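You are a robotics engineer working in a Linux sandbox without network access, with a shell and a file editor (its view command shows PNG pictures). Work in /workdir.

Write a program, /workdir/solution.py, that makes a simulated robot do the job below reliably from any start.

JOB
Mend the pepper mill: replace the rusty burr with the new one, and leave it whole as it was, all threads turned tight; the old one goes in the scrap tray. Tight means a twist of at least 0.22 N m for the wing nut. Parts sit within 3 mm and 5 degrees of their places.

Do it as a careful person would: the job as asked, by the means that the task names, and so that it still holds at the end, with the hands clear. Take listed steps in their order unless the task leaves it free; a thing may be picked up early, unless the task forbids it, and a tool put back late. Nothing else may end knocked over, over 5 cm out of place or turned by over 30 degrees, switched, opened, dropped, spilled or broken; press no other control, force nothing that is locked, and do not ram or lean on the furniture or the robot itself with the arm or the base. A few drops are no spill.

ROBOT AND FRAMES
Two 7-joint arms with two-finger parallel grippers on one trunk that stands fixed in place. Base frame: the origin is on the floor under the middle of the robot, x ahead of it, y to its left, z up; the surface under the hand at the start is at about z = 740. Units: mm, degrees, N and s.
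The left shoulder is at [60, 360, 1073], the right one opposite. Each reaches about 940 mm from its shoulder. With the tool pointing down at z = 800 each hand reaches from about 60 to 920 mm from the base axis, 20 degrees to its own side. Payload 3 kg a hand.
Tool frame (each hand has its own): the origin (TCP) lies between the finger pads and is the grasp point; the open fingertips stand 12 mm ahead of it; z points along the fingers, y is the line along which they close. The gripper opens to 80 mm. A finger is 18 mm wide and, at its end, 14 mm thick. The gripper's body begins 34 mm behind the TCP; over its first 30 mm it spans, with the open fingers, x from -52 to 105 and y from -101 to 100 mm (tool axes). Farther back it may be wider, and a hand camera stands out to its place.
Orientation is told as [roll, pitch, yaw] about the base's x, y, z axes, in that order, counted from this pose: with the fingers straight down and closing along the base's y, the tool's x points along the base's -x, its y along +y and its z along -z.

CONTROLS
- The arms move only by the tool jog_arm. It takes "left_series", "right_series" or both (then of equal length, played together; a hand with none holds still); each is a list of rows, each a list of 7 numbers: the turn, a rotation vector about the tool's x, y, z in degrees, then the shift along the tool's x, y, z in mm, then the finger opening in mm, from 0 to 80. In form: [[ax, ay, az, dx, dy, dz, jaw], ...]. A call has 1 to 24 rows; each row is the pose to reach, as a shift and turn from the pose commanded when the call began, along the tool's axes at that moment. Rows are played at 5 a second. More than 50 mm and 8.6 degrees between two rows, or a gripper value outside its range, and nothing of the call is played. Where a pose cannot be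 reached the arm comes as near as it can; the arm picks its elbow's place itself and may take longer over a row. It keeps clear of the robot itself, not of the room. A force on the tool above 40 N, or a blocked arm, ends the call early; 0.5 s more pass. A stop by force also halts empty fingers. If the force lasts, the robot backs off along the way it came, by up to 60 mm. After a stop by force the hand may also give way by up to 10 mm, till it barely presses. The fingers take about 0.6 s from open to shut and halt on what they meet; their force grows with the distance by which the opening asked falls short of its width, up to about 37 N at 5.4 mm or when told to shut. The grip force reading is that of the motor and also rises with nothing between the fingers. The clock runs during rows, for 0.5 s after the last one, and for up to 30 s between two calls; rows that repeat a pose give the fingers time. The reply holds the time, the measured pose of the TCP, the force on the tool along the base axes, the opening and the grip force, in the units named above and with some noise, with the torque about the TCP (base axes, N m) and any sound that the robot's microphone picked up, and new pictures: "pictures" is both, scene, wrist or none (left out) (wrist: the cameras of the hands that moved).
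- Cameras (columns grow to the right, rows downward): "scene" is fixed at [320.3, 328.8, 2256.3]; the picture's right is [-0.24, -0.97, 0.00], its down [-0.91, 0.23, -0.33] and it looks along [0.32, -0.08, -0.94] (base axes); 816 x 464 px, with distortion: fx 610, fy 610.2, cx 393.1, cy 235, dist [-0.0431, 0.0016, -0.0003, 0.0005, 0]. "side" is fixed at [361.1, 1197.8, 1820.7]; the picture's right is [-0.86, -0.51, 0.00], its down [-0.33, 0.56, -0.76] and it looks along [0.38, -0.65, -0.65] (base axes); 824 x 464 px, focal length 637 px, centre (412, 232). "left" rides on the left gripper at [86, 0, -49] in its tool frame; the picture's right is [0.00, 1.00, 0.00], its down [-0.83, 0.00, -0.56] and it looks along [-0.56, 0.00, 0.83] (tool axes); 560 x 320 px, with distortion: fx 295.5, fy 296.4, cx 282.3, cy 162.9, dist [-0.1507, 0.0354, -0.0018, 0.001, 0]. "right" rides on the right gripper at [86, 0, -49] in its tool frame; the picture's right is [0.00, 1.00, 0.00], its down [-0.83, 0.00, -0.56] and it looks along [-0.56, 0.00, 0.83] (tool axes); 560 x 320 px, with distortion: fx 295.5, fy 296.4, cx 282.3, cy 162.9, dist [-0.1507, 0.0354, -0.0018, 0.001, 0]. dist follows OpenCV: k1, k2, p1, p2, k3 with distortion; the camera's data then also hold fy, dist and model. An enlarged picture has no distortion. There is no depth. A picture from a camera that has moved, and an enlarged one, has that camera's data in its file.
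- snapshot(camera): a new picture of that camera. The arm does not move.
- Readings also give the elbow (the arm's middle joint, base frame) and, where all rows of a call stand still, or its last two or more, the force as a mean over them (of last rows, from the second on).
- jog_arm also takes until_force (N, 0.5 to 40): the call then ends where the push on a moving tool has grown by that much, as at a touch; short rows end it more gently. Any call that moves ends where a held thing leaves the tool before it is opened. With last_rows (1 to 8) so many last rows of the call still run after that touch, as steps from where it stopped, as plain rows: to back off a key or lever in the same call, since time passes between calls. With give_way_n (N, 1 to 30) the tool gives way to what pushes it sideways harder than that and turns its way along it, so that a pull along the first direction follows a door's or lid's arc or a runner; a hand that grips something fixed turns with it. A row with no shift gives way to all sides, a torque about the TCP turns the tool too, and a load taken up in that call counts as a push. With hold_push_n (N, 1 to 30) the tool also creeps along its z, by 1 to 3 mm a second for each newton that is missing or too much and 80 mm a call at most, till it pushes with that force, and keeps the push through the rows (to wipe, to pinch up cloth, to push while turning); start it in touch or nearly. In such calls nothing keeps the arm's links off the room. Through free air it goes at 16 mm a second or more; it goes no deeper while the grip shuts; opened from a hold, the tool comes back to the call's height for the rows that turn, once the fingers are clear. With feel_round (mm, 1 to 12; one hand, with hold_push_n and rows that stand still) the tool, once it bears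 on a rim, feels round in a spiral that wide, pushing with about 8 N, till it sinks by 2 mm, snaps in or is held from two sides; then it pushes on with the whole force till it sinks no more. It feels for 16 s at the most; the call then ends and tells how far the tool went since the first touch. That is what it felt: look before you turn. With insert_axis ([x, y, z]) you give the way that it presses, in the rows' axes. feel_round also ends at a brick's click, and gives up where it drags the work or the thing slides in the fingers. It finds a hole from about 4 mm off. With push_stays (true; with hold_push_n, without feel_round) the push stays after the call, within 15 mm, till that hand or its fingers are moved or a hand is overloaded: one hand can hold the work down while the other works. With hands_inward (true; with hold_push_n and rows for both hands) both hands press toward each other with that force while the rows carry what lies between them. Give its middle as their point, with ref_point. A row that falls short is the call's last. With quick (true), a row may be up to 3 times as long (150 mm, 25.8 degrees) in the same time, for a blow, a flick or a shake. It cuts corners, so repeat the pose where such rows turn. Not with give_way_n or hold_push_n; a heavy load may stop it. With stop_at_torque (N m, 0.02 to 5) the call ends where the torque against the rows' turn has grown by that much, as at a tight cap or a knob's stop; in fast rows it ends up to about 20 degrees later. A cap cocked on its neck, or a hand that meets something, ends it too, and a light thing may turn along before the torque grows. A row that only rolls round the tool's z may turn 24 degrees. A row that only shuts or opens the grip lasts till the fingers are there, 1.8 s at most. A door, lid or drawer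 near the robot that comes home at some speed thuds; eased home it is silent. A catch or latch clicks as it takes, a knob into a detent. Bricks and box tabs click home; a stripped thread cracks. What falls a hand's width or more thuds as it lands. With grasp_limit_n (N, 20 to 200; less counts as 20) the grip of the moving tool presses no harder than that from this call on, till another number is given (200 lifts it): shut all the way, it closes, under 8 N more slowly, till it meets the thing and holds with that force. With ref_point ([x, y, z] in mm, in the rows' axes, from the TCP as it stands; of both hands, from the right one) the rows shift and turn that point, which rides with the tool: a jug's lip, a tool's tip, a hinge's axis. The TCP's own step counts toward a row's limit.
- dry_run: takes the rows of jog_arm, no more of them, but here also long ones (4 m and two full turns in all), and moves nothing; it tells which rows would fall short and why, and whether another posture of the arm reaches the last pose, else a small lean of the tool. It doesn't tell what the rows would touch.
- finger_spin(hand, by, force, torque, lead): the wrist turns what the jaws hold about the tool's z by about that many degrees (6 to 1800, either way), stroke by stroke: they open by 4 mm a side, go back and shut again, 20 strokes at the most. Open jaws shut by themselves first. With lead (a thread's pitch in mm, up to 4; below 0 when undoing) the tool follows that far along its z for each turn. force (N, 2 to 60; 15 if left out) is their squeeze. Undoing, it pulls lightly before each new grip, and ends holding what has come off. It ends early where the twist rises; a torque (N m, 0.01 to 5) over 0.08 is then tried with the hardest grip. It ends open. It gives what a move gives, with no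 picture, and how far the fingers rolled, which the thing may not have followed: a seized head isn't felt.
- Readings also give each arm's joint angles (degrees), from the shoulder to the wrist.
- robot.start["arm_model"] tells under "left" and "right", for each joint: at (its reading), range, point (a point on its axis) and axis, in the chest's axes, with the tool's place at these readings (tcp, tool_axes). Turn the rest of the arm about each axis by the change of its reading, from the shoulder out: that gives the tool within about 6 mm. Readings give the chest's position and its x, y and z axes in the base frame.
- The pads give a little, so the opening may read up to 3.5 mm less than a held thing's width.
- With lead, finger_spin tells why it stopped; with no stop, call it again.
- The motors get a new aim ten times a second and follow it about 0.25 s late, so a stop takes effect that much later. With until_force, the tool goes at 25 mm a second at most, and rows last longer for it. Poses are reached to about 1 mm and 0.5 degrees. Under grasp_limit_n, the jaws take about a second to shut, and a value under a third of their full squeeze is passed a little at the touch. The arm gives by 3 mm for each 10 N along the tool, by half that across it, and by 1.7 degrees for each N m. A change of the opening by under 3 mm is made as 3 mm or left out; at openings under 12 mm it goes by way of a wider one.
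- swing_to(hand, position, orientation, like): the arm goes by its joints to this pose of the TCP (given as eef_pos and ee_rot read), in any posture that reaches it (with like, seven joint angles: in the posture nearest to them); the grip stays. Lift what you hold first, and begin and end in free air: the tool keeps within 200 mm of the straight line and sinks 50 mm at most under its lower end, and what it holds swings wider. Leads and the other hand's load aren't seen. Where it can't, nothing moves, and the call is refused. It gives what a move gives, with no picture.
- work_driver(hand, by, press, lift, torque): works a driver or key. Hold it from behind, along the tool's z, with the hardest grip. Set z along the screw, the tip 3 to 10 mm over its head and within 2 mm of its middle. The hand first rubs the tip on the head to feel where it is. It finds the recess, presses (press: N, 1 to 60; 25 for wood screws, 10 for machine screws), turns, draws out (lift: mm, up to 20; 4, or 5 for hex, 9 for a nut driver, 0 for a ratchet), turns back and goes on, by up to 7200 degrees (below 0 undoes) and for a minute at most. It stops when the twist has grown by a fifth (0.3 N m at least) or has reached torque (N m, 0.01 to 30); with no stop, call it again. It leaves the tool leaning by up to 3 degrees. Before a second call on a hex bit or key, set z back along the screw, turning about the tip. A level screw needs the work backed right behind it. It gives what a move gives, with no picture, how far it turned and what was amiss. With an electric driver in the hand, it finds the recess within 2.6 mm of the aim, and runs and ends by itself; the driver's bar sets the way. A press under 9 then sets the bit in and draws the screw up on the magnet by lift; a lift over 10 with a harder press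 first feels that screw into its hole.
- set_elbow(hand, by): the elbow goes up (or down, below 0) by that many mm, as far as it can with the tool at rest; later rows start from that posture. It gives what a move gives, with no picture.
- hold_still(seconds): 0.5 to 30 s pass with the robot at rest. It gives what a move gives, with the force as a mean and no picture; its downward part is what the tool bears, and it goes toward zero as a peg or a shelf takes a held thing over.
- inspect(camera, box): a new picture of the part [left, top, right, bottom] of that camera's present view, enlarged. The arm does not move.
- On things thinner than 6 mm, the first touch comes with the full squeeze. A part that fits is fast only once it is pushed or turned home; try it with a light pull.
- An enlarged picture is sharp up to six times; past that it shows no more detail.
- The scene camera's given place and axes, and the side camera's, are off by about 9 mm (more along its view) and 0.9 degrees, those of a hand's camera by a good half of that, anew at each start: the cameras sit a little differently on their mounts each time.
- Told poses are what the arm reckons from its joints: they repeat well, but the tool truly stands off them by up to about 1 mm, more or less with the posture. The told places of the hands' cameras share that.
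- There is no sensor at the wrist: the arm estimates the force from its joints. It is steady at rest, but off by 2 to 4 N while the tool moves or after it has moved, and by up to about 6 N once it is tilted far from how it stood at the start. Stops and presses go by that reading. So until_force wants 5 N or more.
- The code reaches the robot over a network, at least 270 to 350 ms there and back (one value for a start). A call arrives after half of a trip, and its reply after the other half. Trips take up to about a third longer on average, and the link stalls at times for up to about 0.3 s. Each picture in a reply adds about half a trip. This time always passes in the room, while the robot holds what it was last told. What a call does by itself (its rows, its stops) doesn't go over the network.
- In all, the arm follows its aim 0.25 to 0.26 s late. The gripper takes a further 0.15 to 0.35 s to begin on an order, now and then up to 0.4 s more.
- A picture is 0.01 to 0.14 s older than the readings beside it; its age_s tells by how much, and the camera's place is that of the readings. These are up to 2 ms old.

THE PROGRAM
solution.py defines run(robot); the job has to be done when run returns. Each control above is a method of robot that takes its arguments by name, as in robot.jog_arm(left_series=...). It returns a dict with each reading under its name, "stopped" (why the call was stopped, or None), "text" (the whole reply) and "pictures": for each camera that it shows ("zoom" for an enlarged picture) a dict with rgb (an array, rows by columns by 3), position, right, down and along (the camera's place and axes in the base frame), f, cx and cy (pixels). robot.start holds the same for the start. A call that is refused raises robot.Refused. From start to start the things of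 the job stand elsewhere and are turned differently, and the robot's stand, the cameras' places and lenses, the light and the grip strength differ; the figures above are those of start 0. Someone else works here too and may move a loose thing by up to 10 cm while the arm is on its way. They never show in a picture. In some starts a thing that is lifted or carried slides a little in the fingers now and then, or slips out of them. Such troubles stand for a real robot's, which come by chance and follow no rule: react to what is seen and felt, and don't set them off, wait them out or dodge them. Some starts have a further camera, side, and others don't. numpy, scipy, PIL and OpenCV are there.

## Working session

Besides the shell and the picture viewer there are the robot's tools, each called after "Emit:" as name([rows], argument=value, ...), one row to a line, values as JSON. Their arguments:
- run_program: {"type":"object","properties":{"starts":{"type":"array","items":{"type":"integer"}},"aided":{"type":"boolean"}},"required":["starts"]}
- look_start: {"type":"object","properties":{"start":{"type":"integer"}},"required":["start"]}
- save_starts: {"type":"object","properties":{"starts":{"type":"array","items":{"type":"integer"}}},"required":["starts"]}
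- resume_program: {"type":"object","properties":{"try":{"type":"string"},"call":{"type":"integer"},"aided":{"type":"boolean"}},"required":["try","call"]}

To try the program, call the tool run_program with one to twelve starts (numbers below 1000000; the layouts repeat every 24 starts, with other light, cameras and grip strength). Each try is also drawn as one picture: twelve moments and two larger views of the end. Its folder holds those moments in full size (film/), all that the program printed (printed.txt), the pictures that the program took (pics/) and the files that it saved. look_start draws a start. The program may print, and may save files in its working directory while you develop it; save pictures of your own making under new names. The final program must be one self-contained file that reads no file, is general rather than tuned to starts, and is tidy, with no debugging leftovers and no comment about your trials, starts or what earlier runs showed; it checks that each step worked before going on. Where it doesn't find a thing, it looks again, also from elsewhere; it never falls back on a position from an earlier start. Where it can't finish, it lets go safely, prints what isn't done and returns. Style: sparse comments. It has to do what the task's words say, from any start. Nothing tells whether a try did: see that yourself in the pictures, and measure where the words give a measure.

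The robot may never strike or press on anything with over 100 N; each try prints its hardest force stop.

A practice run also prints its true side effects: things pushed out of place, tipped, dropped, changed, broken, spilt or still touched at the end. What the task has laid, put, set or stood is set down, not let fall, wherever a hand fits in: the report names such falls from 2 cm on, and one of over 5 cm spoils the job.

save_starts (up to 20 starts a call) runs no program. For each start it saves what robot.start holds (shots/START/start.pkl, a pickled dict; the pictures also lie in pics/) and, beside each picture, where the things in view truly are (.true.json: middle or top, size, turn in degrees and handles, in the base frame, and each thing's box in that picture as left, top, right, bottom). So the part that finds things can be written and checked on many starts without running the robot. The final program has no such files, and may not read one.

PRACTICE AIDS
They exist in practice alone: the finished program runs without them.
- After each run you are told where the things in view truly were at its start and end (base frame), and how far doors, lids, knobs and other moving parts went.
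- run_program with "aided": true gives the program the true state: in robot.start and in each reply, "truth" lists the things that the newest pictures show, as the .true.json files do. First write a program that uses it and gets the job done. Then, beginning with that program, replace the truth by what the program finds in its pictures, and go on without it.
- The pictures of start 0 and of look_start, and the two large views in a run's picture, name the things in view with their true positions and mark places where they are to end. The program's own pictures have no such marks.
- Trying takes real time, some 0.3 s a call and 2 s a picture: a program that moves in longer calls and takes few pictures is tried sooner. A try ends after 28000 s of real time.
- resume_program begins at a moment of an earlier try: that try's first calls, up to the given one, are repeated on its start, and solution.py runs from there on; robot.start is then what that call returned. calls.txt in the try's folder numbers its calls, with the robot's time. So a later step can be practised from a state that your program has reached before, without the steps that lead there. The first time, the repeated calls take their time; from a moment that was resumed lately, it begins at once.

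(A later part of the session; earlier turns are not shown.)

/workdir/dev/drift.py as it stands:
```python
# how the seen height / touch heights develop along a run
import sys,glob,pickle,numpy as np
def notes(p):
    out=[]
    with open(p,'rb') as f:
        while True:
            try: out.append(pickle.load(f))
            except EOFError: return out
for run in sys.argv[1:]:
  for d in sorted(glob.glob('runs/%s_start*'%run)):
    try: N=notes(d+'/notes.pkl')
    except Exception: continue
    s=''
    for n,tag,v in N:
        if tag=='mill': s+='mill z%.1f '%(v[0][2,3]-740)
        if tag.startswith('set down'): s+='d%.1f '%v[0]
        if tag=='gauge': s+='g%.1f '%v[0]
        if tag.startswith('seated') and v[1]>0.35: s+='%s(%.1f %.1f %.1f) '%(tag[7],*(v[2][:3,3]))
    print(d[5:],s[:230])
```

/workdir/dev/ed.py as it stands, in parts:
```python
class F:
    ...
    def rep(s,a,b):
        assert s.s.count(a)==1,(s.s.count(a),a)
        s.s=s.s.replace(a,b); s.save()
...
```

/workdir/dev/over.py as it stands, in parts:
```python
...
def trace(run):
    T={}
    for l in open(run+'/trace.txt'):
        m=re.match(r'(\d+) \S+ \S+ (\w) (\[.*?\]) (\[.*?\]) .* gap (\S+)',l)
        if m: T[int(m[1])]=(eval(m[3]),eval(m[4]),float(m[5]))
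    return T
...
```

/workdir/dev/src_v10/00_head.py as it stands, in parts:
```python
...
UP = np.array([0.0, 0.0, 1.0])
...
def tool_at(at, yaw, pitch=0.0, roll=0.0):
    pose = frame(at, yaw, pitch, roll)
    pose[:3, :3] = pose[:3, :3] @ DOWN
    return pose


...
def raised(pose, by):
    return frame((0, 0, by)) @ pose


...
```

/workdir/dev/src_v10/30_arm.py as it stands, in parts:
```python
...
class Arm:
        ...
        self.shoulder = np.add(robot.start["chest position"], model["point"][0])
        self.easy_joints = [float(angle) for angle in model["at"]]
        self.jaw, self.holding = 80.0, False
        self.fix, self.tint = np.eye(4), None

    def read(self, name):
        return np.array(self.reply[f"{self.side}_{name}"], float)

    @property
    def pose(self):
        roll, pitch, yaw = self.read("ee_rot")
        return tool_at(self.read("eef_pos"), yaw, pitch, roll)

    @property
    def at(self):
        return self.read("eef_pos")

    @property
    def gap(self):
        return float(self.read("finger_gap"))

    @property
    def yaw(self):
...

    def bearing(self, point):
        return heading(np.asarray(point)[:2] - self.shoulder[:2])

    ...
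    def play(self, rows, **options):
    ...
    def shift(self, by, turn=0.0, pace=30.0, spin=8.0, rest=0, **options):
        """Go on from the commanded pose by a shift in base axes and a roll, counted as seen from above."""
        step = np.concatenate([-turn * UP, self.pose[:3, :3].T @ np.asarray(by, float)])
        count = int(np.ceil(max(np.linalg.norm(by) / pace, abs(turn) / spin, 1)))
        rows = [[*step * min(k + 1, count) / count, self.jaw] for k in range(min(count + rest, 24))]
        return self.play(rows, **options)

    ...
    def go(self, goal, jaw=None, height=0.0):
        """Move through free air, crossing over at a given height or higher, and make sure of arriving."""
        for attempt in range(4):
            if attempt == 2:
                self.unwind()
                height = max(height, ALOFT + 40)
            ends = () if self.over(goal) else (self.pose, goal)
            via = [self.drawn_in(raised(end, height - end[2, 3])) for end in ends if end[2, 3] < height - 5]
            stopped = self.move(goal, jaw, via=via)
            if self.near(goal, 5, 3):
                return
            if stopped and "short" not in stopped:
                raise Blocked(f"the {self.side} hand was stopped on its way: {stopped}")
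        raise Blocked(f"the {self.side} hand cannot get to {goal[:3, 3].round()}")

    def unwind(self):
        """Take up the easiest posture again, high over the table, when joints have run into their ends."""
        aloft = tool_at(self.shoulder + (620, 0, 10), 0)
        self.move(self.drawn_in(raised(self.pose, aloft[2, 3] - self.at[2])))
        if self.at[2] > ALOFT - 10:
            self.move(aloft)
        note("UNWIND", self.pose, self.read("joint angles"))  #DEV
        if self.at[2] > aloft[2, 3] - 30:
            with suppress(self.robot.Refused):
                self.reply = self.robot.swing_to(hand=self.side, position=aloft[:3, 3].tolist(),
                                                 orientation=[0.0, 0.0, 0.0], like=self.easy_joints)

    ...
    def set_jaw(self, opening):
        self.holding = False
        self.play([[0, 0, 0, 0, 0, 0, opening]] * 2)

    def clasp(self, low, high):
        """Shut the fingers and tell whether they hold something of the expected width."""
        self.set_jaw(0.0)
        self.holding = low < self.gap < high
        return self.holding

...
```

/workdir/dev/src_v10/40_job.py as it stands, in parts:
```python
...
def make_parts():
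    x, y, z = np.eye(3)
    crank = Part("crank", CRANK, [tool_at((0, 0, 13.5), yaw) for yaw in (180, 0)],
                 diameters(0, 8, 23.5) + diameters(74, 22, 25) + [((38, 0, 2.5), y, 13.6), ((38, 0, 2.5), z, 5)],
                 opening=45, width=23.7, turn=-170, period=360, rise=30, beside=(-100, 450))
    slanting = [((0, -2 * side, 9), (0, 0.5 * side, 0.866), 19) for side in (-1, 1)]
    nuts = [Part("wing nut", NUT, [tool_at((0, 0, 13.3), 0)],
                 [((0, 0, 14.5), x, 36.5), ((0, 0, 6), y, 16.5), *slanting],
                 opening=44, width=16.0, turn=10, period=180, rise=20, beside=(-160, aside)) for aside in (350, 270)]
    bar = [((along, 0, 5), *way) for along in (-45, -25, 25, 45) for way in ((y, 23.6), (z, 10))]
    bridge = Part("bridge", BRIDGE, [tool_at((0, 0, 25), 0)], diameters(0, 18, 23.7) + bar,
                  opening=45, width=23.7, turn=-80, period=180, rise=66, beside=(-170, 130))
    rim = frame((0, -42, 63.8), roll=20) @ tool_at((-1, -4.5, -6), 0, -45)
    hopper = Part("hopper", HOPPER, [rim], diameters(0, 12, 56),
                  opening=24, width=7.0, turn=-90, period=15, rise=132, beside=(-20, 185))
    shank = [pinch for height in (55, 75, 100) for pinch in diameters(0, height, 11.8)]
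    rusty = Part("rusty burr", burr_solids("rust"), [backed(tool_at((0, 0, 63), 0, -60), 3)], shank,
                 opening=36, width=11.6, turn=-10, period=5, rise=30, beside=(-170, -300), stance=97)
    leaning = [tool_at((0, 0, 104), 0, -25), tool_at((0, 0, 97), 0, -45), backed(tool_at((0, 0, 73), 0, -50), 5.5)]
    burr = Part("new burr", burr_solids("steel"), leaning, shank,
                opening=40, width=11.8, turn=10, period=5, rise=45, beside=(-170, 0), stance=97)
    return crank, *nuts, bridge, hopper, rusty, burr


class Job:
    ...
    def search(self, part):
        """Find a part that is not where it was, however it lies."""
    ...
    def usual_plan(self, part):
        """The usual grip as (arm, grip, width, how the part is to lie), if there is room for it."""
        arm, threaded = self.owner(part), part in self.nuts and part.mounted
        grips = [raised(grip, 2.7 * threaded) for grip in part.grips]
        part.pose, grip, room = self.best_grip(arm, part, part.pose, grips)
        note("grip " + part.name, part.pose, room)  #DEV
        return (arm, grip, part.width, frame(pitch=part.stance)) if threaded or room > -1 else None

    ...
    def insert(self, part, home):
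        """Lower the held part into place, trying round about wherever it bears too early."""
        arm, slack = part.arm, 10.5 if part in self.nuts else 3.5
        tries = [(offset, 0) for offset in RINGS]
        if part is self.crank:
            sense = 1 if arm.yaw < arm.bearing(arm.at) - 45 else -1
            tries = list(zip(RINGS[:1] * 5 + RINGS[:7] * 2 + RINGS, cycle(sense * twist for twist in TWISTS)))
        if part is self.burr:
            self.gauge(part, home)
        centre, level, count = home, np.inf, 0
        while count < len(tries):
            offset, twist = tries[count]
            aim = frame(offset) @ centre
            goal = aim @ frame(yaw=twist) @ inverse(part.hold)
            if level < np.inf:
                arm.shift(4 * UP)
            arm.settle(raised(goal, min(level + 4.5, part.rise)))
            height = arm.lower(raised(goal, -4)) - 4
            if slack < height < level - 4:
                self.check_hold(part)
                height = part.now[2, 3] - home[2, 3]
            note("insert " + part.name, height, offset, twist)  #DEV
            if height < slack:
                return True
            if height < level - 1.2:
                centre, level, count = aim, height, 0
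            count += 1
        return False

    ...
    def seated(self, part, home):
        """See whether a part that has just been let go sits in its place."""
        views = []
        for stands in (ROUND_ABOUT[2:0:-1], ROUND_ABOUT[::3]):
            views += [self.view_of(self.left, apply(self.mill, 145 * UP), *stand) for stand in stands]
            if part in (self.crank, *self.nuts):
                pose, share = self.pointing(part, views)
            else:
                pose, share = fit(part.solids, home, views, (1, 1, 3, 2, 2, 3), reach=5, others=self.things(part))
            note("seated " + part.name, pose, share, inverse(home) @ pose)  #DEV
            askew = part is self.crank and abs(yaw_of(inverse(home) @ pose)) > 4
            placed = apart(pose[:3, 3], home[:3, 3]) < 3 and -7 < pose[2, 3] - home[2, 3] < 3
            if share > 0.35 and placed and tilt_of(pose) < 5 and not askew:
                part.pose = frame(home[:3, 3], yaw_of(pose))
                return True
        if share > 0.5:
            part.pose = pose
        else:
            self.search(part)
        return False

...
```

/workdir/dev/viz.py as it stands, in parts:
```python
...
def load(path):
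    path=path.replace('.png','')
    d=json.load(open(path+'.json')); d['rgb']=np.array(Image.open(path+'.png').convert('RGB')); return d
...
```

```bash
cd /workdir && cat > dev/posture.py <<'EOF'
import sys,glob,re,pickle,numpy as np
from drift import notes
for run in sys.argv[1:]:
  for d in sorted(glob.glob('runs/%s_start*'%run)):
    try: N=notes(d+'/notes.pkl')
    except Exception: continue
    T={}
    for l in open(d+'/trace.txt'):
        m=re.search(r'J(\[.*\])',l); T[int(l.split()[0])]=(l.split()[3],eval(m.group(1)))
    s=''; seen=set()
    for n,tag,v in N:
        if tag in('mill','seated hopper','seated crank','sighted hopper','sighted bridge') and tag not in seen:
            seen.add(tag)
            s+='%s %s '%(tag.split()[-1][0]+tag[:2],T[n][1][:3])
            if tag.startswith('seated'): s+='%.1f '%v[2][2,3]
    print(d[5:],s[:230])
EOF
sed -i 's/^for run in sys.argv\[1:\]:/for run in sys.argv[1:] if __name__=="__main__" else []:/' dev/drift.py; PYTHONPATH=dev python dev/posture.py 059 057 054 051; python - <<'EOF'
import pickle
s=pickle.load(open('/workdir/shots/0/start.pkl','rb'))
print(s['arm_model']['left'])
EOF
sed -n 176,216p runs/059_start2010/trace.txt | grep " l " | cut -c1-170
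```

```text
059_start2009 mmi [-20, 47, 34] bsi [-11, 69, 65] hsi [-50, 84, 77] hse [-128, -69, 105] 2.9 cse [-129, -64, 113] 3.9 
059_start2010 mmi [-18, 42, 30] bsi [-11, 68, 65] hsi [-50, 83, 76] hse [-127, -69, 105] 3.4 
057_start10 mmi [-17, 44, 30] bsi [-10, 67, 62] hsi [-50, 83, 76] hse [-128, -69, 105] 0.3 cse [-129, -63, 114] 1.2 
057_start13 mmi [-19, 46, 32] bsi [-10, 68, 64] hsi [-50, 85, 78] hse [-127, -68, 106] 0.1 cse [-129, -64, 114] 1.2 
057_start15 mmi [-16, 45, 28] bsi [-10, 68, 62] hsi [-50, 83, 76] hse [-128, -68, 107] -0.2 cse [-129, -64, 114] 0.5 
057_start19 mmi [-21, 45, 34] bsi [-11, 70, 67] hsi [-50, 83, 76] hse [-128, -68, 107] 0.7 cse [-129, -64, 114] 1.9 
057_start2 mmi [-18, 44, 31] bsi [-10, 68, 63] hsi [-50, 84, 77] hse [-128, -68, 107] -0.2 cse [-129, -63, 115] 0.6 
057_start22 mmi [-16, 47, 30] bsi [-10, 68, 64] hsi [-50, 85, 77] hse [-128, -68, 107] -1.5 cse [-129, -64, 113] -0.5 
057_start5 mmi [-17, 44, 30] bsi [-9, 65, 58] hsi [-49, 80, 74] hse [-128, -67, 108] 0.6 cse [-129, -64, 114] 1.8 
057_start7 mmi [-17, 46, 30] bsi [-10, 67, 63] hsi [-50, 84, 77] hse [-127, -68, 106] 0.2 cse [-128, -64, 112] 1.7 
054_start2 mmi [-18, 44, 30] bsi [-10, 68, 64] hsi [-50, 85, 78] hse [-127, -68, 106] -0.1 cse [-129, -63, 115] 0.8 
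054_start22 mmi [-16, 46, 30] bsi [-9, 67, 61] hsi [-49, 83, 76] hse [-128, -67, 108] -1.3 cse [-130, -64, 114] -0.3 
054_start4 mmi [-20, 45, 33] bsi [-11, 68, 64] hsi [-50, 84, 77] hse [-128, -68, 107] 0.1 cse [-129, -64, 113] 1.3 
054_start49 mmi [-19, 46, 34] bsi [-11, 69, 66] hsi [-50, 84, 77] hse [-127, -70, 103] 0.4 cse [-129, -64, 114] 1.2 
054_start50 mmi [-22, 45, 36] bsi [-10, 68, 65] hsi [-50, 83, 76] hse [-127, -69, 105] -0.1 cse [-129, -64, 113] 1.3 
054_start54 mmi [-16, 47, 30] bsi [-10, 67, 62] hsi [-50, 84, 77] hse [-127, -69, 104] 1.4 cse [-129, -64, 114] 2.8 
054_start56 mmi [-21, 46, 35] bsi [-10, 68, 64] hsi [-50, 83, 76] hse [-128, -69, 105] -0.8 cse [-130, -63, 115] 0.0 
054_start60 mmi [-19, 46, 33] bsi [-10, 68, 63] hsi [-50, 84, 77] hse [-6, 53, 44] 0.4 cse [-2, 50, 35] 1.4 
054_start63 mmi [-19, 45, 32] bsi [2, 56, 30] hsi [-42, 63, 64] hse [-128, -70, 104] -0.8 cse [-129, -64, 114] 0.7 
054_start65 mmi [-22, 44, 35] bsi [-11, 70, 67] hsi [-50, 84, 77] hse [-128, -69, 104] 0.3 cse [-129, -64, 114] 1.6 
054_start66 mmi [-18, 46, 32] bsi [-10, 68, 63] hsi [-50, 84, 77] hse [-127, -69, 104] -1.5 cse [-129, -64, 114] -0.8 
054_start7 mmi [-16, 46, 30] bsi [-9, 66, 59] hsi [-49, 81, 76] 
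051_start53 mmi [-21, 46, 36] bsi [-10, 67, 63] hsi [-50, 84, 77] hse [-127, -69, 105] -0.1 cse [-129, -64, 113] 0.8 
051_start54 mmi [-16, 47, 29] bsi [-9, 67, 61] hsi [-49, 82, 76] hse [-127, -71, 101] 1.8 cse [-128, -64, 113] 2.8 
051_start56 mmi [-21, 45, 35] bsi [-10, 68, 63] hsi [-50, 84, 77] hse [-127, -69, 105] -1.1 cse [-130, -63, 115] -0.0 
051_start57 mmi [-21, 46, 36] bsi [-11, 69, 66] hsi [-50, 84, 77] hse [-127, -68, 106] -1.2 cse [-129, -63, 115] -0.4 
051_start58 mmi [-21, 45, 35] bsi [-12, 69, 68] hsi [-50, 83, 77] hse [-127, -69, 105] 0.7 cse [17, 45, 2] 1.1 
051_start60 mmi [-20, 46, 34] bsi [-9, 66, 60] hsi [-49, 83, 76] hse [-6, 53, 43] 0.3 cse [8, 46, 16] 1.3 
051_start61 mmi [-20, 46, 34] bsi [-10, 68, 64] hsi [-50, 83, 76] hse [-127, -68, 106] 0.4 cse [-129, -63, 114] 1.3 
051_start62 mmi [-19, 43, 31] bsi [-10, 69, 66] hsi [-50, 85, 78] hse [-127, -69, 105] 0.9 cse [-129, -64, 113] 2.0 
051_start63 mmi [-19, 45, 33] bsi [-10, 68, 64] hsi [-49, 84, 77] hse [-127, -71, 102] -0.6 cse [-127, -72, 100] 0.6 
051_start64 mmi [-20, 46, 34] bsi [-10, 67, 63] hsi [-50, 84, 77] hse [-127, -69, 104] 0.5 cse [-129, -63, 114] 1.6 
051_start65 mmi [-22, 44, 35] bsi [-10, 68, 65] hsi [-50, 83, 77] hse [-127, -69, 104] 0.3 cse [-129, -63, 115] 1.5 
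051_start66 mmi [-19, 47, 33] bsi [-10, 67, 62] hsi [-50, 84, 77] hse [-127, -68, 105] -1.6 cse [18, 45, 1] 0.7 
{'at': [8.26, -14.0, 8.36, 131.91, 2.31, 62.05, 15.29], 'range': [[-164.0, 164.0], [-99.0, 99.0], [-164.0, 164.0], [6.0, 174.0], [-164.0, 164.0], [-33.0, 179.0], [-209.0, 119.0]], 'point': [[60.0, 360.0, 0.0], [60.0, 360.0, 0.0], [-15.7, 371.0, 306.6], [61.0, 347.7, 326.4], [424.4, 244.9, 218.6], [424.4, 244.9, 218.6], [509.2, 221.7, 111.5]], 'axis': [[0.0, 0.0, -1.0], [0.1437, 0.9896, 0.0], [0.2394, -0.0348, -0.9703], [0.2817, 0.9589, 0.0352], [-0.8514, 0.2329, 0.47], [0.2636, 0.9646, -0.0004], [0.0016, 0.0, 1.0]], 'slides': [False, False, False, False, False, False, False], 'tcp': [509.0, 221.7, 11.5], 'tool_axes': [[-1.0, -0.0001, 0.0016], [-0.0001, 1.0, 0.0], [-0.0016, 0.0, -1.0]]}
176 453.6 jog_arm l [735.1, 295.0, 796.3] [26.2, -41.2, -93.7] F[-1.2, -0.7, -3.0] T[0.05, -0.1, -0.27] gap 7.2 stopped in row 3 (left hand): the force on the tool change
177 455.2 jog_arm l [735.4, 294.8, 796.4] [26.2, -41.3, -93.7] F[-0.4, -1.4, -1.3] T[0.02, -0.29, -0.33] gap 24.3  J[-61, 83, 62, 106, -57, 17, -68]
178 457.1 jog_arm l [721.2, 316.3, 820.0] [26.2, -41.3, -93.7] F[0.5, -1.9, -2.4] T[0.09, -0.23, -0.3] gap 24.3  J[-66, 81, 64, 111, -56, 19, -69]
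179 458.1 jog_arm l [721.7, 316.5, 844.5] [26.1, -41.3, -93.5] F[0.3, -0.5, -2.9] T[-0.01, -0.33, -0.28] gap 24.3  J[-67, 78, 66, 112, -55, 20, -68]
180 460.4 jog_arm l [720.8, 316.5, 1050.8] [26.1, -41.2, -93.5] F[0.9, -0.5, -1.8] T[0.09, -0.21, -0.4] gap 24.3  J[-75, 67, 87, 114, -44, 35, -63]
181 464.9 jog_arm l [380.6, 500.1, 1097.0] [-0.2, -0.2, -0.2] F[2.5, -0.8, -0.8] T[0.12, 0.07, -0.02] gap 24.3  J[-144, 58, 133, 147, -38, 82, 12]
199 506.5 jog_arm r [823.3, -196.3, 759.2] [0.1, 33.3, -179.4] F[-1.0, 0.6, -2.4] T[-0.04, -0.19, 0.2] gap 11.6 stopped in row 5 (right hand): the force on the tool chang
200 508.1 jog_arm r [823.8, -195.5, 759.2] [0.0, 33.2, -179.1] F[-2.4, 0.5, -0.6] T[0.06, -0.35, 0.15] gap 11.6 stopped in row 3 (right hand): the force on the tool chang
215 551.7 jog_arm l [654.9, -37.9, 902.8] [0.2, -24.7, -22.7] F[-0.8, -1.5, -0.5] T[0.32, -0.24, -0.18] gap 40.3  J[-114, -39, 147, 105, 35, 20, -10]
216 552.7 jog_arm l [654.8, -38.4, 902.3] [0.2, -24.7, -22.7] F[-0.5, -0.9, 0.2] T[0.29, -0.19, -0.19] gap 40.3  J[-114, -39, 147, 105, 35, 20, -10]
```

```bash
cd /workdir && sed -n '428,433p;446,453p;489,496p;733,739p' runs/059_start2009/trace.txt | cut -c1-230; echo; sed -n '297,304p' runs/059_start2009/trace.txt | cut -c1-230;  echo; sed -n '297,304p' runs/057_start2/trace.txt | cut -c1-230; grep -n "clasp wing\|clasp crank" runs/057_start2/log.txt | cut -c1-100
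```

```text
428 954.2 jog_arm l [640.3, 470.9, 812.0] [-0.1, 0.1, 21.1] F[-2.0, -0.8, 1.5] T[0.13, -0.13, -0.16] gap 44.1  J[-126, -72, 107, 112, 79, 69, -32]
429 955.3 jog_arm l [643.3, 471.3, 788.4] [-0.1, 0.1, 23.2] F[-0.5, -1.1, 3.0] T[0.08, 0.02, -0.14] gap 44.1  J[-127, -75, 108, 110, 82, 68, -30]
430 959.4 jog_arm l [642.8, 471.8, 753.0] [-0.1, 0.0, 23.6] F[-0.9, -0.9, 3.4] T[0.12, -0.21, 0.04] gap 44.1  J[-129, -77, 112, 109, 84, 66, -30]
431 960.6 jog_arm l [642.5, 471.5, 753.1] [-0.2, -0.2, 23.6] F[-3.0, -0.9, 3.6] T[0.18, -0.35, 0.12] gap 23.8 stopped in row 1 (left hand): the force on the tool passed its limit at 40 N (the readings are from after the  J[-129, -
432 962.3 jog_arm l [642.5, 471.5, 753.1] [-0.2, -0.1, 23.6] F[-2.5, -0.7, 0.8] T[0.07, -0.43, 0.03] gap 43.8  J[-129, -77, 112, 109, 84, 65, -31]
433 964.1 jog_arm l [643.1, 471.1, 788.5] [-0.2, -0.2, 23.6] F[-0.2, 1.6, -1.3] T[-0.25, 0.02, -0.16] gap 43.8  J[-127, -75, 109, 110, 82, 67, -30]
446 1000.1 jog_arm l [642.2, 470.8, 812.9] [0.3, -0.1, -156.0] F[-0.7, -2.0, -0.1] T[0.11, -0.09, -0.02] gap 43.8  J[-139, -50, 126, 113, 56, 48, -202]
447 1001.3 jog_arm l [641.2, 470.8, 788.1] [-0.4, 0.0, -156.5] F[-0.5, -0.4, 1.5] T[-0.1, 0.06, -0.04] gap 43.8  J[-140, -52, 128, 113, 58, 46, -203]
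448 1005.3 jog_arm l [640.4, 471.1, 753.5] [0.3, -0.1, -156.1] F[1.0, -1.2, 1.7] T[0.16, 0.03, -0.01] gap 43.8  J[-143, -55, 132, 111, 62, 45, -204]
449 1006.5 jog_arm l [640.5, 470.7, 753.3] [0.0, 0.1, -156.4] F[-2.2, -0.5, 3.8] T[-0.01, 0.05, 0.03] gap 43.4  J[-143, -55, 132, 111, 62, 44, -204]
450 1007.7 jog_arm l [640.5, 470.8, 753.3] [0.0, 0.1, -156.4] F[0.0, -0.7, 3.6] T[0.01, 0.06, 0.06] gap 43.8  J[-143, -55, 132, 111, 62, 44, -205]
451 1008.9 jog_arm l [641.2, 470.7, 753.4] [0.1, 0.1, -156.5] F[-2.6, -1.2, 6.9] T[0.03, 0.2, 0.16] gap 43.8  J[-143, -56, 132, 111, 62, 44, -204]
452 1010.1 jog_arm l [641.4, 470.2, 753.5] [0.0, -0.1, -156.5] F[-0.6, -1.4, 1.6] T[0.27, -0.09, 0.0] gap 40.2 stopped in row 1 (left hand): the force on the tool passed its limit at 40 N (the readings are from after the  J[-143, 
453 1011.8 jog_arm l [641.3, 470.5, 753.5] [0.0, 0.0, -156.5] F[-0.8, -1.2, 1.3] T[0.2, -0.1, -0.06] gap 44.1  J[-143, -56, 132, 111, 61, 44, -204]
489 1103.3 jog_arm l [640.5, 471.4, 813.0] [0.0, 0.3, 23.9] F[-1.3, -1.5, 1.9] T[0.25, -0.08, -0.02] gap 44.1  J[-125, -78, 104, 111, 83, 73, -30]
490 1104.6 jog_arm l [643.2, 472.2, 787.6] [-0.1, -0.1, 23.4] F[-0.9, -0.8, 0.6] T[0.14, -0.01, -0.13] gap 44.1  J[-126, -79, 106, 110, 85, 71, -31]
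491 1108.4 jog_arm l [642.6, 472.2, 753.6] [-0.1, -0.2, 23.4] F[-0.2, 0.4, 1.4] T[0.03, -0.14, -0.04] gap 44.1  J[-128, -81, 109, 109, 88, 69, -31]
492 1109.6 jog_arm l [642.6, 471.9, 753.4] [0.2, 0.1, 23.9] F[-0.8, 0.3, 3.4] T[-0.19, 0.02, -0.08] gap 44.4  J[-128, -81, 109, 109, 87, 69, -30]
493 1110.8 jog_arm l [643.6, 472.5, 753.3] [0.0, 0.1, 23.2] F[-3.3, -1.0, 4.1] T[-0.02, -0.21, -0.11] gap 44.1  J[-128, -81, 109, 108, 87, 69, -31]
494 1112.0 jog_arm l [643.6, 472.5, 753.2] [-0.1, 0.0, 23.7] F[-3.0, -0.3, 4.3] T[-0.08, -0.42, -0.1] gap 44.1  J[-128, -81, 110, 108, 87, 69, -30]
495 1113.6 jog_arm l [643.5, 473.0, 753.2] [-0.1, -0.2, 23.7] F[-1.2, 0.0, 5.9] T[0.01, -0.06, -0.07] gap 16.4  J[-128, -81, 110, 109, 88, 69, -31]
496 1115.2 jog_arm l [643.7, 472.7, 776.7] [-0.1, -0.2, 23.7] F[-1.5, -1.8, -1.0] T[0.35, -0.25, -0.16] gap 16.4  J[-127, -80, 107, 110, 86, 71, -31]
733 1419.3 jog_arm l [667.8, 551.4, 813.0] [0.0, -0.3, -152.0] F[-1.5, -0.4, 0.8] T[0.27, -0.22, 0.1] gap 44.4  J[-146, -61, 120, 102, 63, 58, -204]
734 1420.5 jog_arm l [667.7, 552.8, 788.1] [0.2, 0.1, -151.5] F[-1.0, -0.3, 2.7] T[-0.02, -0.21, 0.02] gap 44.4  J[-147, -63, 122, 102, 65, 56, -205]
735 1424.5 jog_arm l [667.5, 553.2, 753.3] [0.0, 0.2, -151.5] F[-0.4, 0.0, 3.7] T[-0.04, -0.05, 0.06] gap 44.4  J[-149, -66, 125, 100, 68, 54, -206]
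736 1425.7 jog_arm l [667.5, 553.3, 753.3] [0.0, 0.2, -152.0] F[-0.5, 0.5, 3.3] T[0.02, 0.02, 0.03] gap 44.4  J[-149, -66, 125, 100, 68, 54, -206]
737 1426.9 jog_arm l [667.5, 553.1, 753.4] [0.0, -0.2, -151.6] F[-2.5, -0.7, 6.0] T[0.15, -0.13, -0.07] gap 44.4  J[-149, -66, 125, 100, 67, 55, -205]
738 1428.3 jog_arm l [667.9, 553.1, 753.4] [0.0, -0.2, -151.6] F[-0.5, -0.2, 2.5] T[0.19, -0.04, -0.11] gap 23.8 stopped in row 1 (left hand): the force on the tool passed its limit at 40 N (the readings are from after the  J[-149
739 1429.8 jog_arm l [668.0, 553.0, 778.1] [0.1, -0.3, -151.6] F[-0.5, 0.7, -1.6] T[-0.06, -0.09, 0.08] gap 23.8  J[-148, -64, 123, 101, 66, 56, -205]

297 705.4 jog_arm l [639.5, 392.1, 814.6] [0.1, 0.2, 13.0] F[-0.7, -1.7, 1.5] T[0.24, -0.1, -0.07] gap 44.8  J[-120, -64, 111, 114, 73, 62, -32]
298 706.6 jog_arm l [643.4, 391.6, 787.4] [0.1, 0.2, 13.5] F[-2.7, 0.3, 1.3] T[-0.08, -0.39, -0.08] gap 44.8  J[-122, -66, 114, 113, 75, 60, -32]
299 710.4 jog_arm l [643.8, 392.7, 753.2] [-0.2, -0.2, 13.0] F[-2.5, 0.2, 5.0] T[-0.02, -0.14, 0.18] gap 44.8  J[-124, -69, 118, 111, 78, 58, -33]
300 711.6 jog_arm l [643.7, 392.3, 753.3] [0.1, 0.1, 13.1] F[-1.0, 1.2, 5.4] T[-0.03, -0.1, 0.05] gap 44.4  J[-124, -69, 118, 111, 78, 58, -33]
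301 712.8 jog_arm l [643.3, 391.3, 753.3] [0.0, -0.1, 13.2] F[-0.1, 1.7, 5.5] T[0.07, 0.03, 0.08] gap 44.4  J[-124, -69, 118, 111, 78, 58, -33]
302 714.0 jog_arm l [643.4, 391.0, 753.3] [-0.1, 0.0, 13.2] F[-2.6, -0.9, 6.4] T[0.11, 0.06, 0.04] gap 44.8  J[-124, -69, 118, 111, 78, 58, -33]
303 715.6 jog_arm l [644.1, 391.8, 753.3] [-0.1, -0.1, 13.2] F[-0.7, 0.0, 8.0] T[0.18, -0.09, 0.08] gap 15.4  J[-124, -69, 118, 111, 78, 58, -33]
304 717.1 jog_arm l [643.5, 391.6, 776.5] [-0.1, 0.0, 13.2] F[-1.6, 1.5, -0.4] T[-0.14, -0.16, -0.12] gap 15.4  J[-122, -68, 115, 112, 77, 60, -32]

297 709.0 jog_arm l [638.4, 389.7, 753.4] [0.2, 0.0, 11.6] F[0.4, -0.8, -0.7] T[-0.02, 0.06, -0.03] gap 16.4  J[-124, -67, 119, 112, 76, 56, -34]
298 710.6 jog_arm l [638.1, 389.7, 778.4] [0.2, 0.0, 11.6] F[-0.1, 0.2, -1.1] T[-0.06, -0.17, -0.14] gap 16.4  J[-122, -65, 116, 114, 74, 57, -34]
299 716.6 jog_arm l [797.9, 58.7, 944.8] [-0.1, 0.1, 77.6] F[0.4, -1.2, -0.6] T[-0.02, 0.04, -0.07] gap 16.4  J[-136, -76, 110, 38, 66, 89, 86]
300 717.7 jog_arm l [799.1, 60.4, 919.4] [-0.1, 0.2, 78.1] F[-0.9, 0.4, -1.6] T[-0.14, -0.04, 0.04] gap 16.4  J[-136, -77, 111, 40, 66, 87, 85]
301 718.7 jog_arm l [799.0, 60.5, 919.2] [-0.1, 0.2, 78.1] F[-0.9, 0.6, -1.0] T[-0.17, -0.04, 0.02] gap 16.4  J[-136, -77, 111, 40, 66, 87, 85]
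302 720.1 jog_arm l [799.2, 58.7, 915.1] [-0.4, -0.4, 78.1] F[0.0, -0.4, -1.7] T[0.0, 0.0, 0.05] gap 16.4  J[-135, -78, 110, 41, 66, 86, 85]
303 721.3 jog_arm l [799.1, 58.7, 915.3] [-0.6, 0.0, 78.6] F[-0.9, -0.7, -0.8] T[0.04, -0.1, 0.03] gap 16.4  J[-135, -78, 110, 42, 66, 86, 85]
304 722.5 jog_arm l [798.8, 59.6, 916.1] [-0.6, 0.0, 78.6] F[-0.1, -0.5, -0.8] T[0.02, -0.1, -0.03] gap 16.4  J[-134, -77, 110, 42, 66, 86, 85]
24:  40  102.5 clasp crank 23.80 T[799.0 119.1 925.1 | 0.1 -0.2 150.3] T[798.4 119.5 924.8 | 0.0 0.0
35:  61  146.3 clasp wing nut 15.60 T[799.8 180.3 898.0 | 0.1 -0.1 -89.9] T[799.3 179.7 898.3 | 0.0 
58: 106  269.2 clasp wing nut 15.60 T[799.9 59.7 898.8 | 0.1 -0.1 -90.6] T[799.7 59.5 898.3 | 0.0 0.
146: 297  709.0 clasp wing nut 16.40 T[638.4 389.7 753.4 | 0.2 0.0 11.6] T[638.4 389.7 753.6 | 0.0 0
183: 385  933.0 clasp wing nut 16.40 T[721.0 415.6 754.0 | -0.2 -0.0 29.3] T[721.3 415.3 753.6 | 0.0
217: 458 1111.3 clasp crank 23.80 T[666.2 552.2 754.2 | 0.2 -0.1 -151.8] T[666.1 552.2 753.8 | 0.0 0
```

```bash
cd /workdir && grep -l UNWIND runs/0[3-5]*/log.txt | wc -l; grep -h -A1 UNWIND runs/0[4-5]*/log.txt | cut -c1-200 | head; python - <<'EOF'
import glob,re,numpy as np,collections
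H={'l':collections.Counter(),'r':collections.Counter()}
for d in glob.glob('/workdir/runs/05[3-7]_start*'):
    for l in open(d+'/trace.txt'):
        m=re.search(r'J(\[.*\])',l); j=eval(m.group(1))
        if j: H[l.split()[3]][(int(round(j[0]/20))*20,j[1]>0,int(round(j[2]/20))*20)]+=1
for s in H:
    print(s)
    for pos in (True,False):
        print(' j2>0' if pos else ' j2<0', sorted((k[0],k[2],v) for k,v in H[s].items() if k[1]==pos))
EOF
cat dev/build.py; sed -n 1,40p dev/undo.py
```

```text
14
 286  691.9 UNWIND T[680.3 359.6 1083.0 | -0.2 0.1 0.0] [-115.2  -48.8   91.9   97.6   49.3   83.8  -29.7]
 289  700.9 BLOCKED wing nut the left hand cannot get to [832. 112. 938.]
--
 249  622.9 UNWIND T[680.7 359.8 1083.2 | -0.1 0.2 -0.0] [-121.9  -82.3   68.9   94.8   79.9  110.3  -39.9]
 252  630.7       truth green hopper (791.0, 308.0, 776.0) -111.00 70 (714.0, 838.0)
--
 236  611.4 UNWIND T[679.1 359.9 1082.8 | -0.1 -0.5 0.1] [-119.2  -76.9   72.9   96.1   75.   104.7  -39.2]
 239  622.2 sighted hopper [724.0 495.4 766.9 | -17.5 68.5 78.5] 0.97 [724.0 495.5 767.7 | -17.6 69.3 78.6]
--
 631 1406.8 UNWIND T[771.6 71.5 1082.1 | -0.2 0.6 113.5] [-133.8  -74.5   81.4   39.    87.1  106.9  119.2]
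l
 j2>0 [(-140, 140, 52), (-80, 40, 2), (-80, 60, 56), (-80, 80, 113), (-80, 100, 3), (-60, 40, 515), (-60, 60, 994), (-60, 80, 116), (-60, 100, 51), (-40, 20, 69), (-40, 40, 579), (-40, 60, 639), (-40, 80, 460), (-20, 0, 21), (-20, 20, 105), (-20, 40, 330), (-20, 60, 1431), (-20, 80, 4), (0, -40, 2), (0, -20, 16), (0, 0, 127), (0, 20, 673), (0, 40, 1839), (0, 60, 1360), (20, -40, 16), (20, -20, 210), (20, 0, 672), (20, 20, 107), (20, 40, 15), (40, -60, 2), (40, -40, 125), (40, -20, 70), (40, 0, 2), (60, -40, 9), (60, -20, 6)]
 j2<0 [(-160, 80, 14), (-160, 100, 48), (-160, 120, 246), (-160, 140, 104), (-160, 160, 1), (-140, 80, 40), (-140, 100, 1979), (-140, 120, 3989), (-140, 140, 1295), (-140, 160, 34), (-120, 60, 1), (-120, 80, 61), (-120, 100, 3056), (-120, 120, 2832), (-120, 140, 1360), (-120, 160, 46), (-100, 60, 12), (-100, 80, 75), (-100, 100, 81), (-100, 120, 253), (-100, 140, 58), (-80, 40, 50), (-80, 60, 1), (-80, 80, 34), (-80, 100, 43), (-80, 120, 20), (-60, 20, 1), (-60, 40, 1), (-60, 80, 19), (-60, 100, 9), (-40, 20, 58), (-40, 40, 3), (-20, -20, 2), (0, -20, 50), (0, 20, 2), (20, -40, 1)]
r
 j2>0 [(-140, 140, 5), (-120, 140, 1), (-80, 100, 3), (-60, 40, 2), (-60, 80, 16), (-40, 20, 4), (-40, 40, 2), (-40, 60, 44), (-40, 80, 12), (-20, 20, 19), (-20, 40, 123), (-20, 60, 81), (0, 0, 1), (0, 20, 65), (0, 40, 209), (0, 60, 10), (20, -20, 9), (20, 0, 8), (20, 20, 23), (20, 40, 15), (40, -20, 2), (40, 20, 100)]
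 j2<0 [(-160, 120, 22), (-160, 140, 2), (-160, 160, 284), (-140, 100, 4), (-140, 120, 73), (-140, 140, 143), (-140, 160, 215), (-120, 80, 1), (-120, 100, 23), (-120, 120, 355), (-120, 140, 37), (-100, 60, 1), (-100, 80, 7), (-100, 100, 12), (-100, 120, 246), (-100, 140, 5), (-80, 40, 51), (-80, 80, 70), (-80, 100, 14), (-80, 120, 18), (-60, 20, 1), (-60, 80, 2), (-40, 0, 21), (-40, 20, 32), (0, -20, 50), (20, -40, 1), (40, -40, 1)]
"""build.py [final | RUN STEP] [+file.py ...]  (+file: appended dev code)"""
import sys,glob,pickle,re
extra=[a[1:] for a in sys.argv[1:] if a[0]=='+']; args=[a for a in sys.argv[1:] if a[0]!='+']
src=''.join(open(f).read() for f in sorted(glob.glob('/workdir/dev/src/*.py')))
if args==['final']:
    src=''.join(l for l in src.splitlines(True) if '#DEV' not in l)
else:
    state=None
    if len(args)==2:
        raw=open(glob.glob('/workdir/runs/%s*/state%02d.pkl'%(args[0],int(args[1])))[0],'rb').read()
        print('resume at call',pickle.loads(raw)[1]); state=raw.hex()
    src+=open('/workdir/dev/devlog.py').read()+'\nRESUME=%r\n'%state
    for f in extra: src+='\n'+open('/workdir/dev/'+f).read()
compile(src,'solution.py','exec')
open('/workdir/solution.py','w').write(src); print(len(src.splitlines()),'lines')
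# DEV: measure the twist that undoes each nut, at the start and after retightening
_retighten, _take_off = Job.retighten, Job.take_off


def undo_test(self, nuts, steps=22):
    arm = self.left
    note("UNDO begin")
    for nut in nuts:
        views = [self.view_of(arm, apply(self.mill, 145 * UP), *stand) for stand in ROUND_ABOUT[2:0:-1]]
        pose, _ = self.pointing(nut, views)
        place = nut.home[:3, 3]
        tool = tool_at(place + 16 * UP, nearest(yaw_of(pose) + 20, arm.bearing(place) - 20, 180))
        arm.go(raised(tool, 30), nut.opening, height=place[2] + 68)
        arm.lower(tool, force=9)
        arm.settle(tool)
        arm.shift((0, 0, 0), 2, rest=2)
        note("UNDO free", arm.read("wrist_torque")[2])
        arm.set_jaw(0)
        for k in range(steps):
            arm.shift((0, 0, 0), 3, rest=2, **({"pictures": "wrist"} if k % 3 == 2 else {}))
            note("UNDO", arm.angles(arm.pose)[2], arm.read("wrist_torque")[2], arm.gap)
        arm.set_jaw(nut.opening)
        note("UNDO free", arm.read("wrist_torque")[2])
        arm.shift(30 * UP, pace=10)
    for nut in nuts:
        views = [self.view_of(arm, apply(self.mill, 145 * UP), *stand) for stand in ROUND_ABOUT[2:0:-1]]
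        nut.pose = frame(nut.home[:3, 3], yaw_of(self.pointing(nut, views)[0]))
    note("UNDO end")


def take_off(self, part):
    _take_off(self, part)
    if part is self.crank:
        undo_test(self, self.nuts if self.block[1, 3] > -30 else self.nuts[::-1], 26)


def retighten(self):
    _retighten(self)
    undo_test(self, self.nuts, 30)
    raise Trouble("experiment over")
```

```bash
cd /workdir && grep -h -B1 swing_to runs/0[3-5]*/trace.txt | cut -c1-175 | sed 's/F\[.*gap/gap/' | head -40; grep -c UNWIND runs/0[3-5]*/log.txt | grep -v ":0" | tr '\n' ' '; grep -c swing_to runs/0[3-5]*/trace.txt | grep -v ":0" | tr '\n' ' '
```

```text
42 85.8 jog_arm l [680.6, 450.1, 805.5] [0.0, -44.3, 0.1] gap 40.0 
43 90.3 swing_to l [679.8, 450.0, 807.8] [-0.1, -50.2, 0.3] gap 40.0 
--
42 88.1 jog_arm l [680.0, 450.0, 805.0] [-0.1, -44.2, 0.1] gap 40.0 
43 92.7 swing_to l [680.2, 449.5, 807.8] [0.3, -50.0, -0.5] gap 40.0 
--
56 116.8 jog_arm l [681.3, 450.0, 869.9] [0.2, 47.3, -169.6] gap 40.0 
57 119.1 swing_to l [647.6, 344.3, 763.6] [16.8, 24.3, -163.3] gap 40.0 stopped (left hand): the force on the tool passed its limit at
--
296 702.8 jog_arm l [757.0, 35.2, 1059.2] [0.2, 11.3, -99.2] gap 44.4 
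297 710.8 swing_to l [686.2, -19.2, 1045.6] [0.2, -0.1, 46.5] gap 44.4 
--
143 341.0 jog_arm l [792.7, 132.5, 1087.6] [1.4, 12.0, -95.2] gap 44.5 
144 345.5 swing_to l [750.4, 45.2, 1111.1] [0.0, -0.1, 52.6] gap 44.5 
--
113 249.5 jog_arm l [804.2, 81.1, 1064.3] [1.2, 15.4, -120.7] gap 44.5 
114 257.8 swing_to l [750.7, 7.0, 1056.7] [0.0, 0.2, 50.0] gap 44.5 
--
557 1303.5 jog_arm l [718.1, 597.1, 1067.2] [0.4, 12.9, -0.3] gap 44.8  J[-164, -68, 92, 55, 62, 110, -43]
558 1308.7 swing_to l [716.7, 599.4, 1078.2] [0.0, 15.1, 20.2] gap 44.8  J[-19, 44, -2, 49, 1, 102, 0]
--
208 560.1 jog_arm l [679.6, 360.1, 1082.9] [0.4, 0.1, -0.3] gap 18.1  J[-47, 19, 53, 101, -16, 69, 10]
209 562.7 swing_to l [680.3, 359.8, 1083.2] [-0.2, -0.1, -0.2] gap 18.1  J[0, 12, 0, 101, 0, 67, 0]
--
286 691.9 jog_arm l [680.3, 359.6, 1083.0] [-0.2, 0.1, 0.0] gap 15.2  J[-115, -49, 92, 98, 49, 84, -30]
287 696.3 swing_to l [679.9, 360.0, 1083.4] [-0.1, 0.2, 0.2] gap 15.2  J[-1, 12, 1, 101, 0, 67, 0]
--
249 622.9 jog_arm l [680.7, 359.8, 1083.2] [-0.1, 0.2, 0.0] gap 69.4  J[-122, -82, 69, 95, 80, 110, -40]
250 628.1 swing_to l [680.8, 360.0, 1082.7] [0.1, -0.2, -0.1] gap 69.4  J[0, 12, 0, 101, 0, 67, 0]
--
236 611.4 jog_arm l [679.1, 359.9, 1082.8] [-0.1, -0.5, 0.1] gap 22.4  J[-119, -77, 73, 96, 75, 105, -39]
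237 616.4 swing_to l [680.0, 360.0, 1083.1] [-0.1, 0.0, -0.1] gap 22.4  J[3, 12, -4, 101, 1, 67, -1]
--
631 1406.8 jog_arm l [771.6, 71.5, 1082.1] [-0.2, 0.6, 113.5] gap 43.5  J[-134, -74, 81, 39, 87, 107, 119]
632 1413.1 swing_to l [680.1, 359.8, 1082.6] [-0.1, 0.1, 0.1] gap 43.5  J[-2, 12, 3, 101, 0, 67, 0]
--
650 1431.9 jog_arm l [768.6, 74.4, 1056.1] [-1.5, 2.0, 119.0] gap 44.5  J[-126, -80, 77, 54, 90, 104, 119]
651 1438.4 swing_to l [680.3, 360.3, 1082.9] [0.2, 0.0, 0.0] gap 44.5  J[3, 12, -4, 101, 1, 67, 0]
--
458 1126.2 jog_arm l [680.6, 361.0, 1081.7] [0.1, -0.4, 0.4] gap 44.9  J[-117, -69, 78, 96, 68, 98, -37]
runs/037_start0/log.txt:1 runs/037_start17/log.txt:10 runs/037_start3/log.txt:6 runs/040_start2/log.txt:1 runs/041_start10/log.txt:1 runs/041_start8/log.txt:1 runs/045_start51/log.txt:1 runs/045_start56/log.txt:5 runs/051_start54/log.txt:1 runs/051_start58/log.txt:1 runs/051_start66/log.txt:1 runs/056_start10/log.txt:1 runs/056_start17/log.txt:1 runs/056_start3/log.txt:1 runs/030_start4/trace.txt:1 runs/030_start7/trace.txt:2 runs/033_start6/trace.txt:1 runs/033_start7/trace.txt:1 runs/033_start8/trace.txt:1 runs/035_start0/trace.txt:1 runs/037_start0/trace.txt:1 runs/040_start2/trace.txt:1 runs/041_start10/trace.txt:1 runs/041_start8/trace.txt:1 runs/045_start51/trace.txt:1 runs/045_start56/trace.txt:1 runs/051_start58/trace.txt:1 runs/051_start66/trace.txt:1 runs/056_start10/trace.txt:1 runs/056_start17/trace.txt:1 runs/056_start3/trace.txt:1 
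```

```bash
cd /workdir && cat dev/ed.py && python - <<'EOF'
import sys; sys.path.insert(0,'dev')
from ed import F
f=F('30')
f.rep('''    def bearing(self, point):''','''    @property
    def mirrored(self):
        """Whether the shoulder is turning into its mirror posture, where the told poses stand off differently."""
        first, second, third = self.read("joint angles")[:3]
        return abs(third - first) > (200 if second > 0 else 90)

    def bearing(self, point):''')
f.rep('''            if attempt == 2:
                self.unwind()''','''            if attempt == 2 or attempt == 0 and height and self.mirrored and not self.holding:
                self.unwind()''')
f.rep('''"""Take up the easiest posture again, high over the table, when joints have run into their ends."""''','''"""Take up the first posture again, high over the table."""''')
f.rep('''        self.play([[0, 0, 0, 0, 0, 0, opening]] * 2)
''','''        return self.play([[0, 0, 0, 0, 0, 0, opening]] * 2)
''')
f.rep('''        self.set_jaw(0.0)
        self.holding = low''','''        if self.set_jaw(0.0):
            self.shift(1.5 * UP)  # the fingertips have dragged on the table
            self.set_jaw(0.0)
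        self.holding = low''')
f=F('40')
f.rep('tool_at((0, 0, 13.5), yaw)','tool_at((0, 0, 14.2), yaw)')
f.rep('[tool_at((0, 0, 13.3), 0)]','[tool_at((0, 0, 14), 0)]')
f.rep('raised(grip, 2.7 * threaded)','raised(grip, 2 * threaded)')
f.rep('''arm, slack = part.arm, 10.5 if part in self.nuts else 3.5''','''arm, slack = part.arm, 10.5 if part in self.nuts else 3.5 if part is self.hopper else 6''')
f.rep('''        views = []
        for stands in (ROUND''','''        views, slack = [], 3.2 if part is self.hopper else 5
        for stands in (ROUND''')
f.rep('-7 < pose[2, 3] - home[2, 3] < 3','-7 < pose[2, 3] - home[2, 3] < slack')
EOF
diff -r dev/src dev/src_v10; grep -h "STOP" runs/05[3-7]*/log.txt | sed 's/^ *[0-9]* *[0-9.]* //; s/row [0-9]*/row N/; s/[0-9.]* N/X N/g' | cut -c1-120 | sort | uniq -c | sort -rn | head
```

```text
class F:
    def __init__(s,name):
        import glob
        s.p=glob.glob('/workdir/dev/src/%s*.py'%name)[0] if name[0].isdigit() else '/workdir/dev/'+name
        s.s=open(s.p).read()
    def rep(s,a,b):
        assert s.s.count(a)==1,(s.s.count(a),a)
        s.s=s.s.replace(a,b); s.save()
    def between(s,a,b,new):
        i=s.s.index(a); j=s.s.index(b,i+1) if b else len(s.s); s.s=s.s[:i]+new+s.s[j:]; s.save()
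    def save(s): open(s.p,'w').write(s.s)
diff -r dev/src/30_arm.py dev/src_v10/30_arm.py
46,51d45
<     @property
<     def mirrored(self):
<         """Whether the shoulder is turning into its mirror posture, where the told poses stand off differently."""
<         first, second, third = self.read("joint angles")[:3]
<         return abs(third - first) > (200 if second > 0 else 90)
< 
161c155
<             if attempt == 2 or attempt == 0 and height and self.mirrored and not self.holding:
---
>             if attempt == 2:
174c168
<         """Take up the first posture again, high over the table."""
---
>         """Take up the easiest posture again, high over the table, when joints have run into their ends."""
205c199
<         return self.play([[0, 0, 0, 0, 0, 0, opening]] * 2)
---
>         self.play([[0, 0, 0, 0, 0, 0, opening]] * 2)
209,211c203
<         if self.set_jaw(0.0):
<             self.shift(1.5 * UP)  # the fingertips have dragged on the table
<             self.set_jaw(0.0)
---
>         self.set_jaw(0.0)
diff -r dev/src/40_job.py dev/src_v10/40_job.py
56c56
<     crank = Part("crank", CRANK, [tool_at((0, 0, 14.2), yaw) for yaw in (180, 0)],
---
>     crank = Part("crank", CRANK, [tool_at((0, 0, 13.5), yaw) for yaw in (180, 0)],
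60c60
<     nuts = [Part("wing nut", NUT, [tool_at((0, 0, 14), 0)],
---
>     nuts = [Part("wing nut", NUT, [tool_at((0, 0, 13.3), 0)],
361c361
<         grips = [raised(grip, 2 * threaded) for grip in part.grips]
---
>         grips = [raised(grip, 2.7 * threaded) for grip in part.grips]
660c660
<         arm, slack = part.arm, 10.5 if part in self.nuts else 3.5 if part is self.hopper else 6
---
>         arm, slack = part.arm, 10.5 if part in self.nuts else 3.5
725c725
<         views, slack = [], 3.2 if part is self.hopper else 5
---
>         views = []
734c734
<             placed = apart(pose[:3, 3], home[:3, 3]) < 3 and -7 < pose[2, 3] - home[2, 3] < slack
---
>             placed = apart(pose[:3, 3], home[:3, 3]) < 3 and -7 < pose[2, 3] - home[2, 3] < 3
     44 STOP stopped in rowX N (left hand): the held thing left the tool; the commanded pose is now the measured one
      1 STOP stopped in rowX N (left hand): the force on the tool passed its limit at X N (the readings are from after the stop)
      1 STOP stopped in rowX N (left hand): the arm was blocked; the commanded pose is now the measured one
      1 STOP stopped in rowX N (left hand): the arm was blocked (hand on something outside); the commanded pose is now the measu
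```

```bash
cd /workdir && python dev/build.py
```

```text
1858 lines
```

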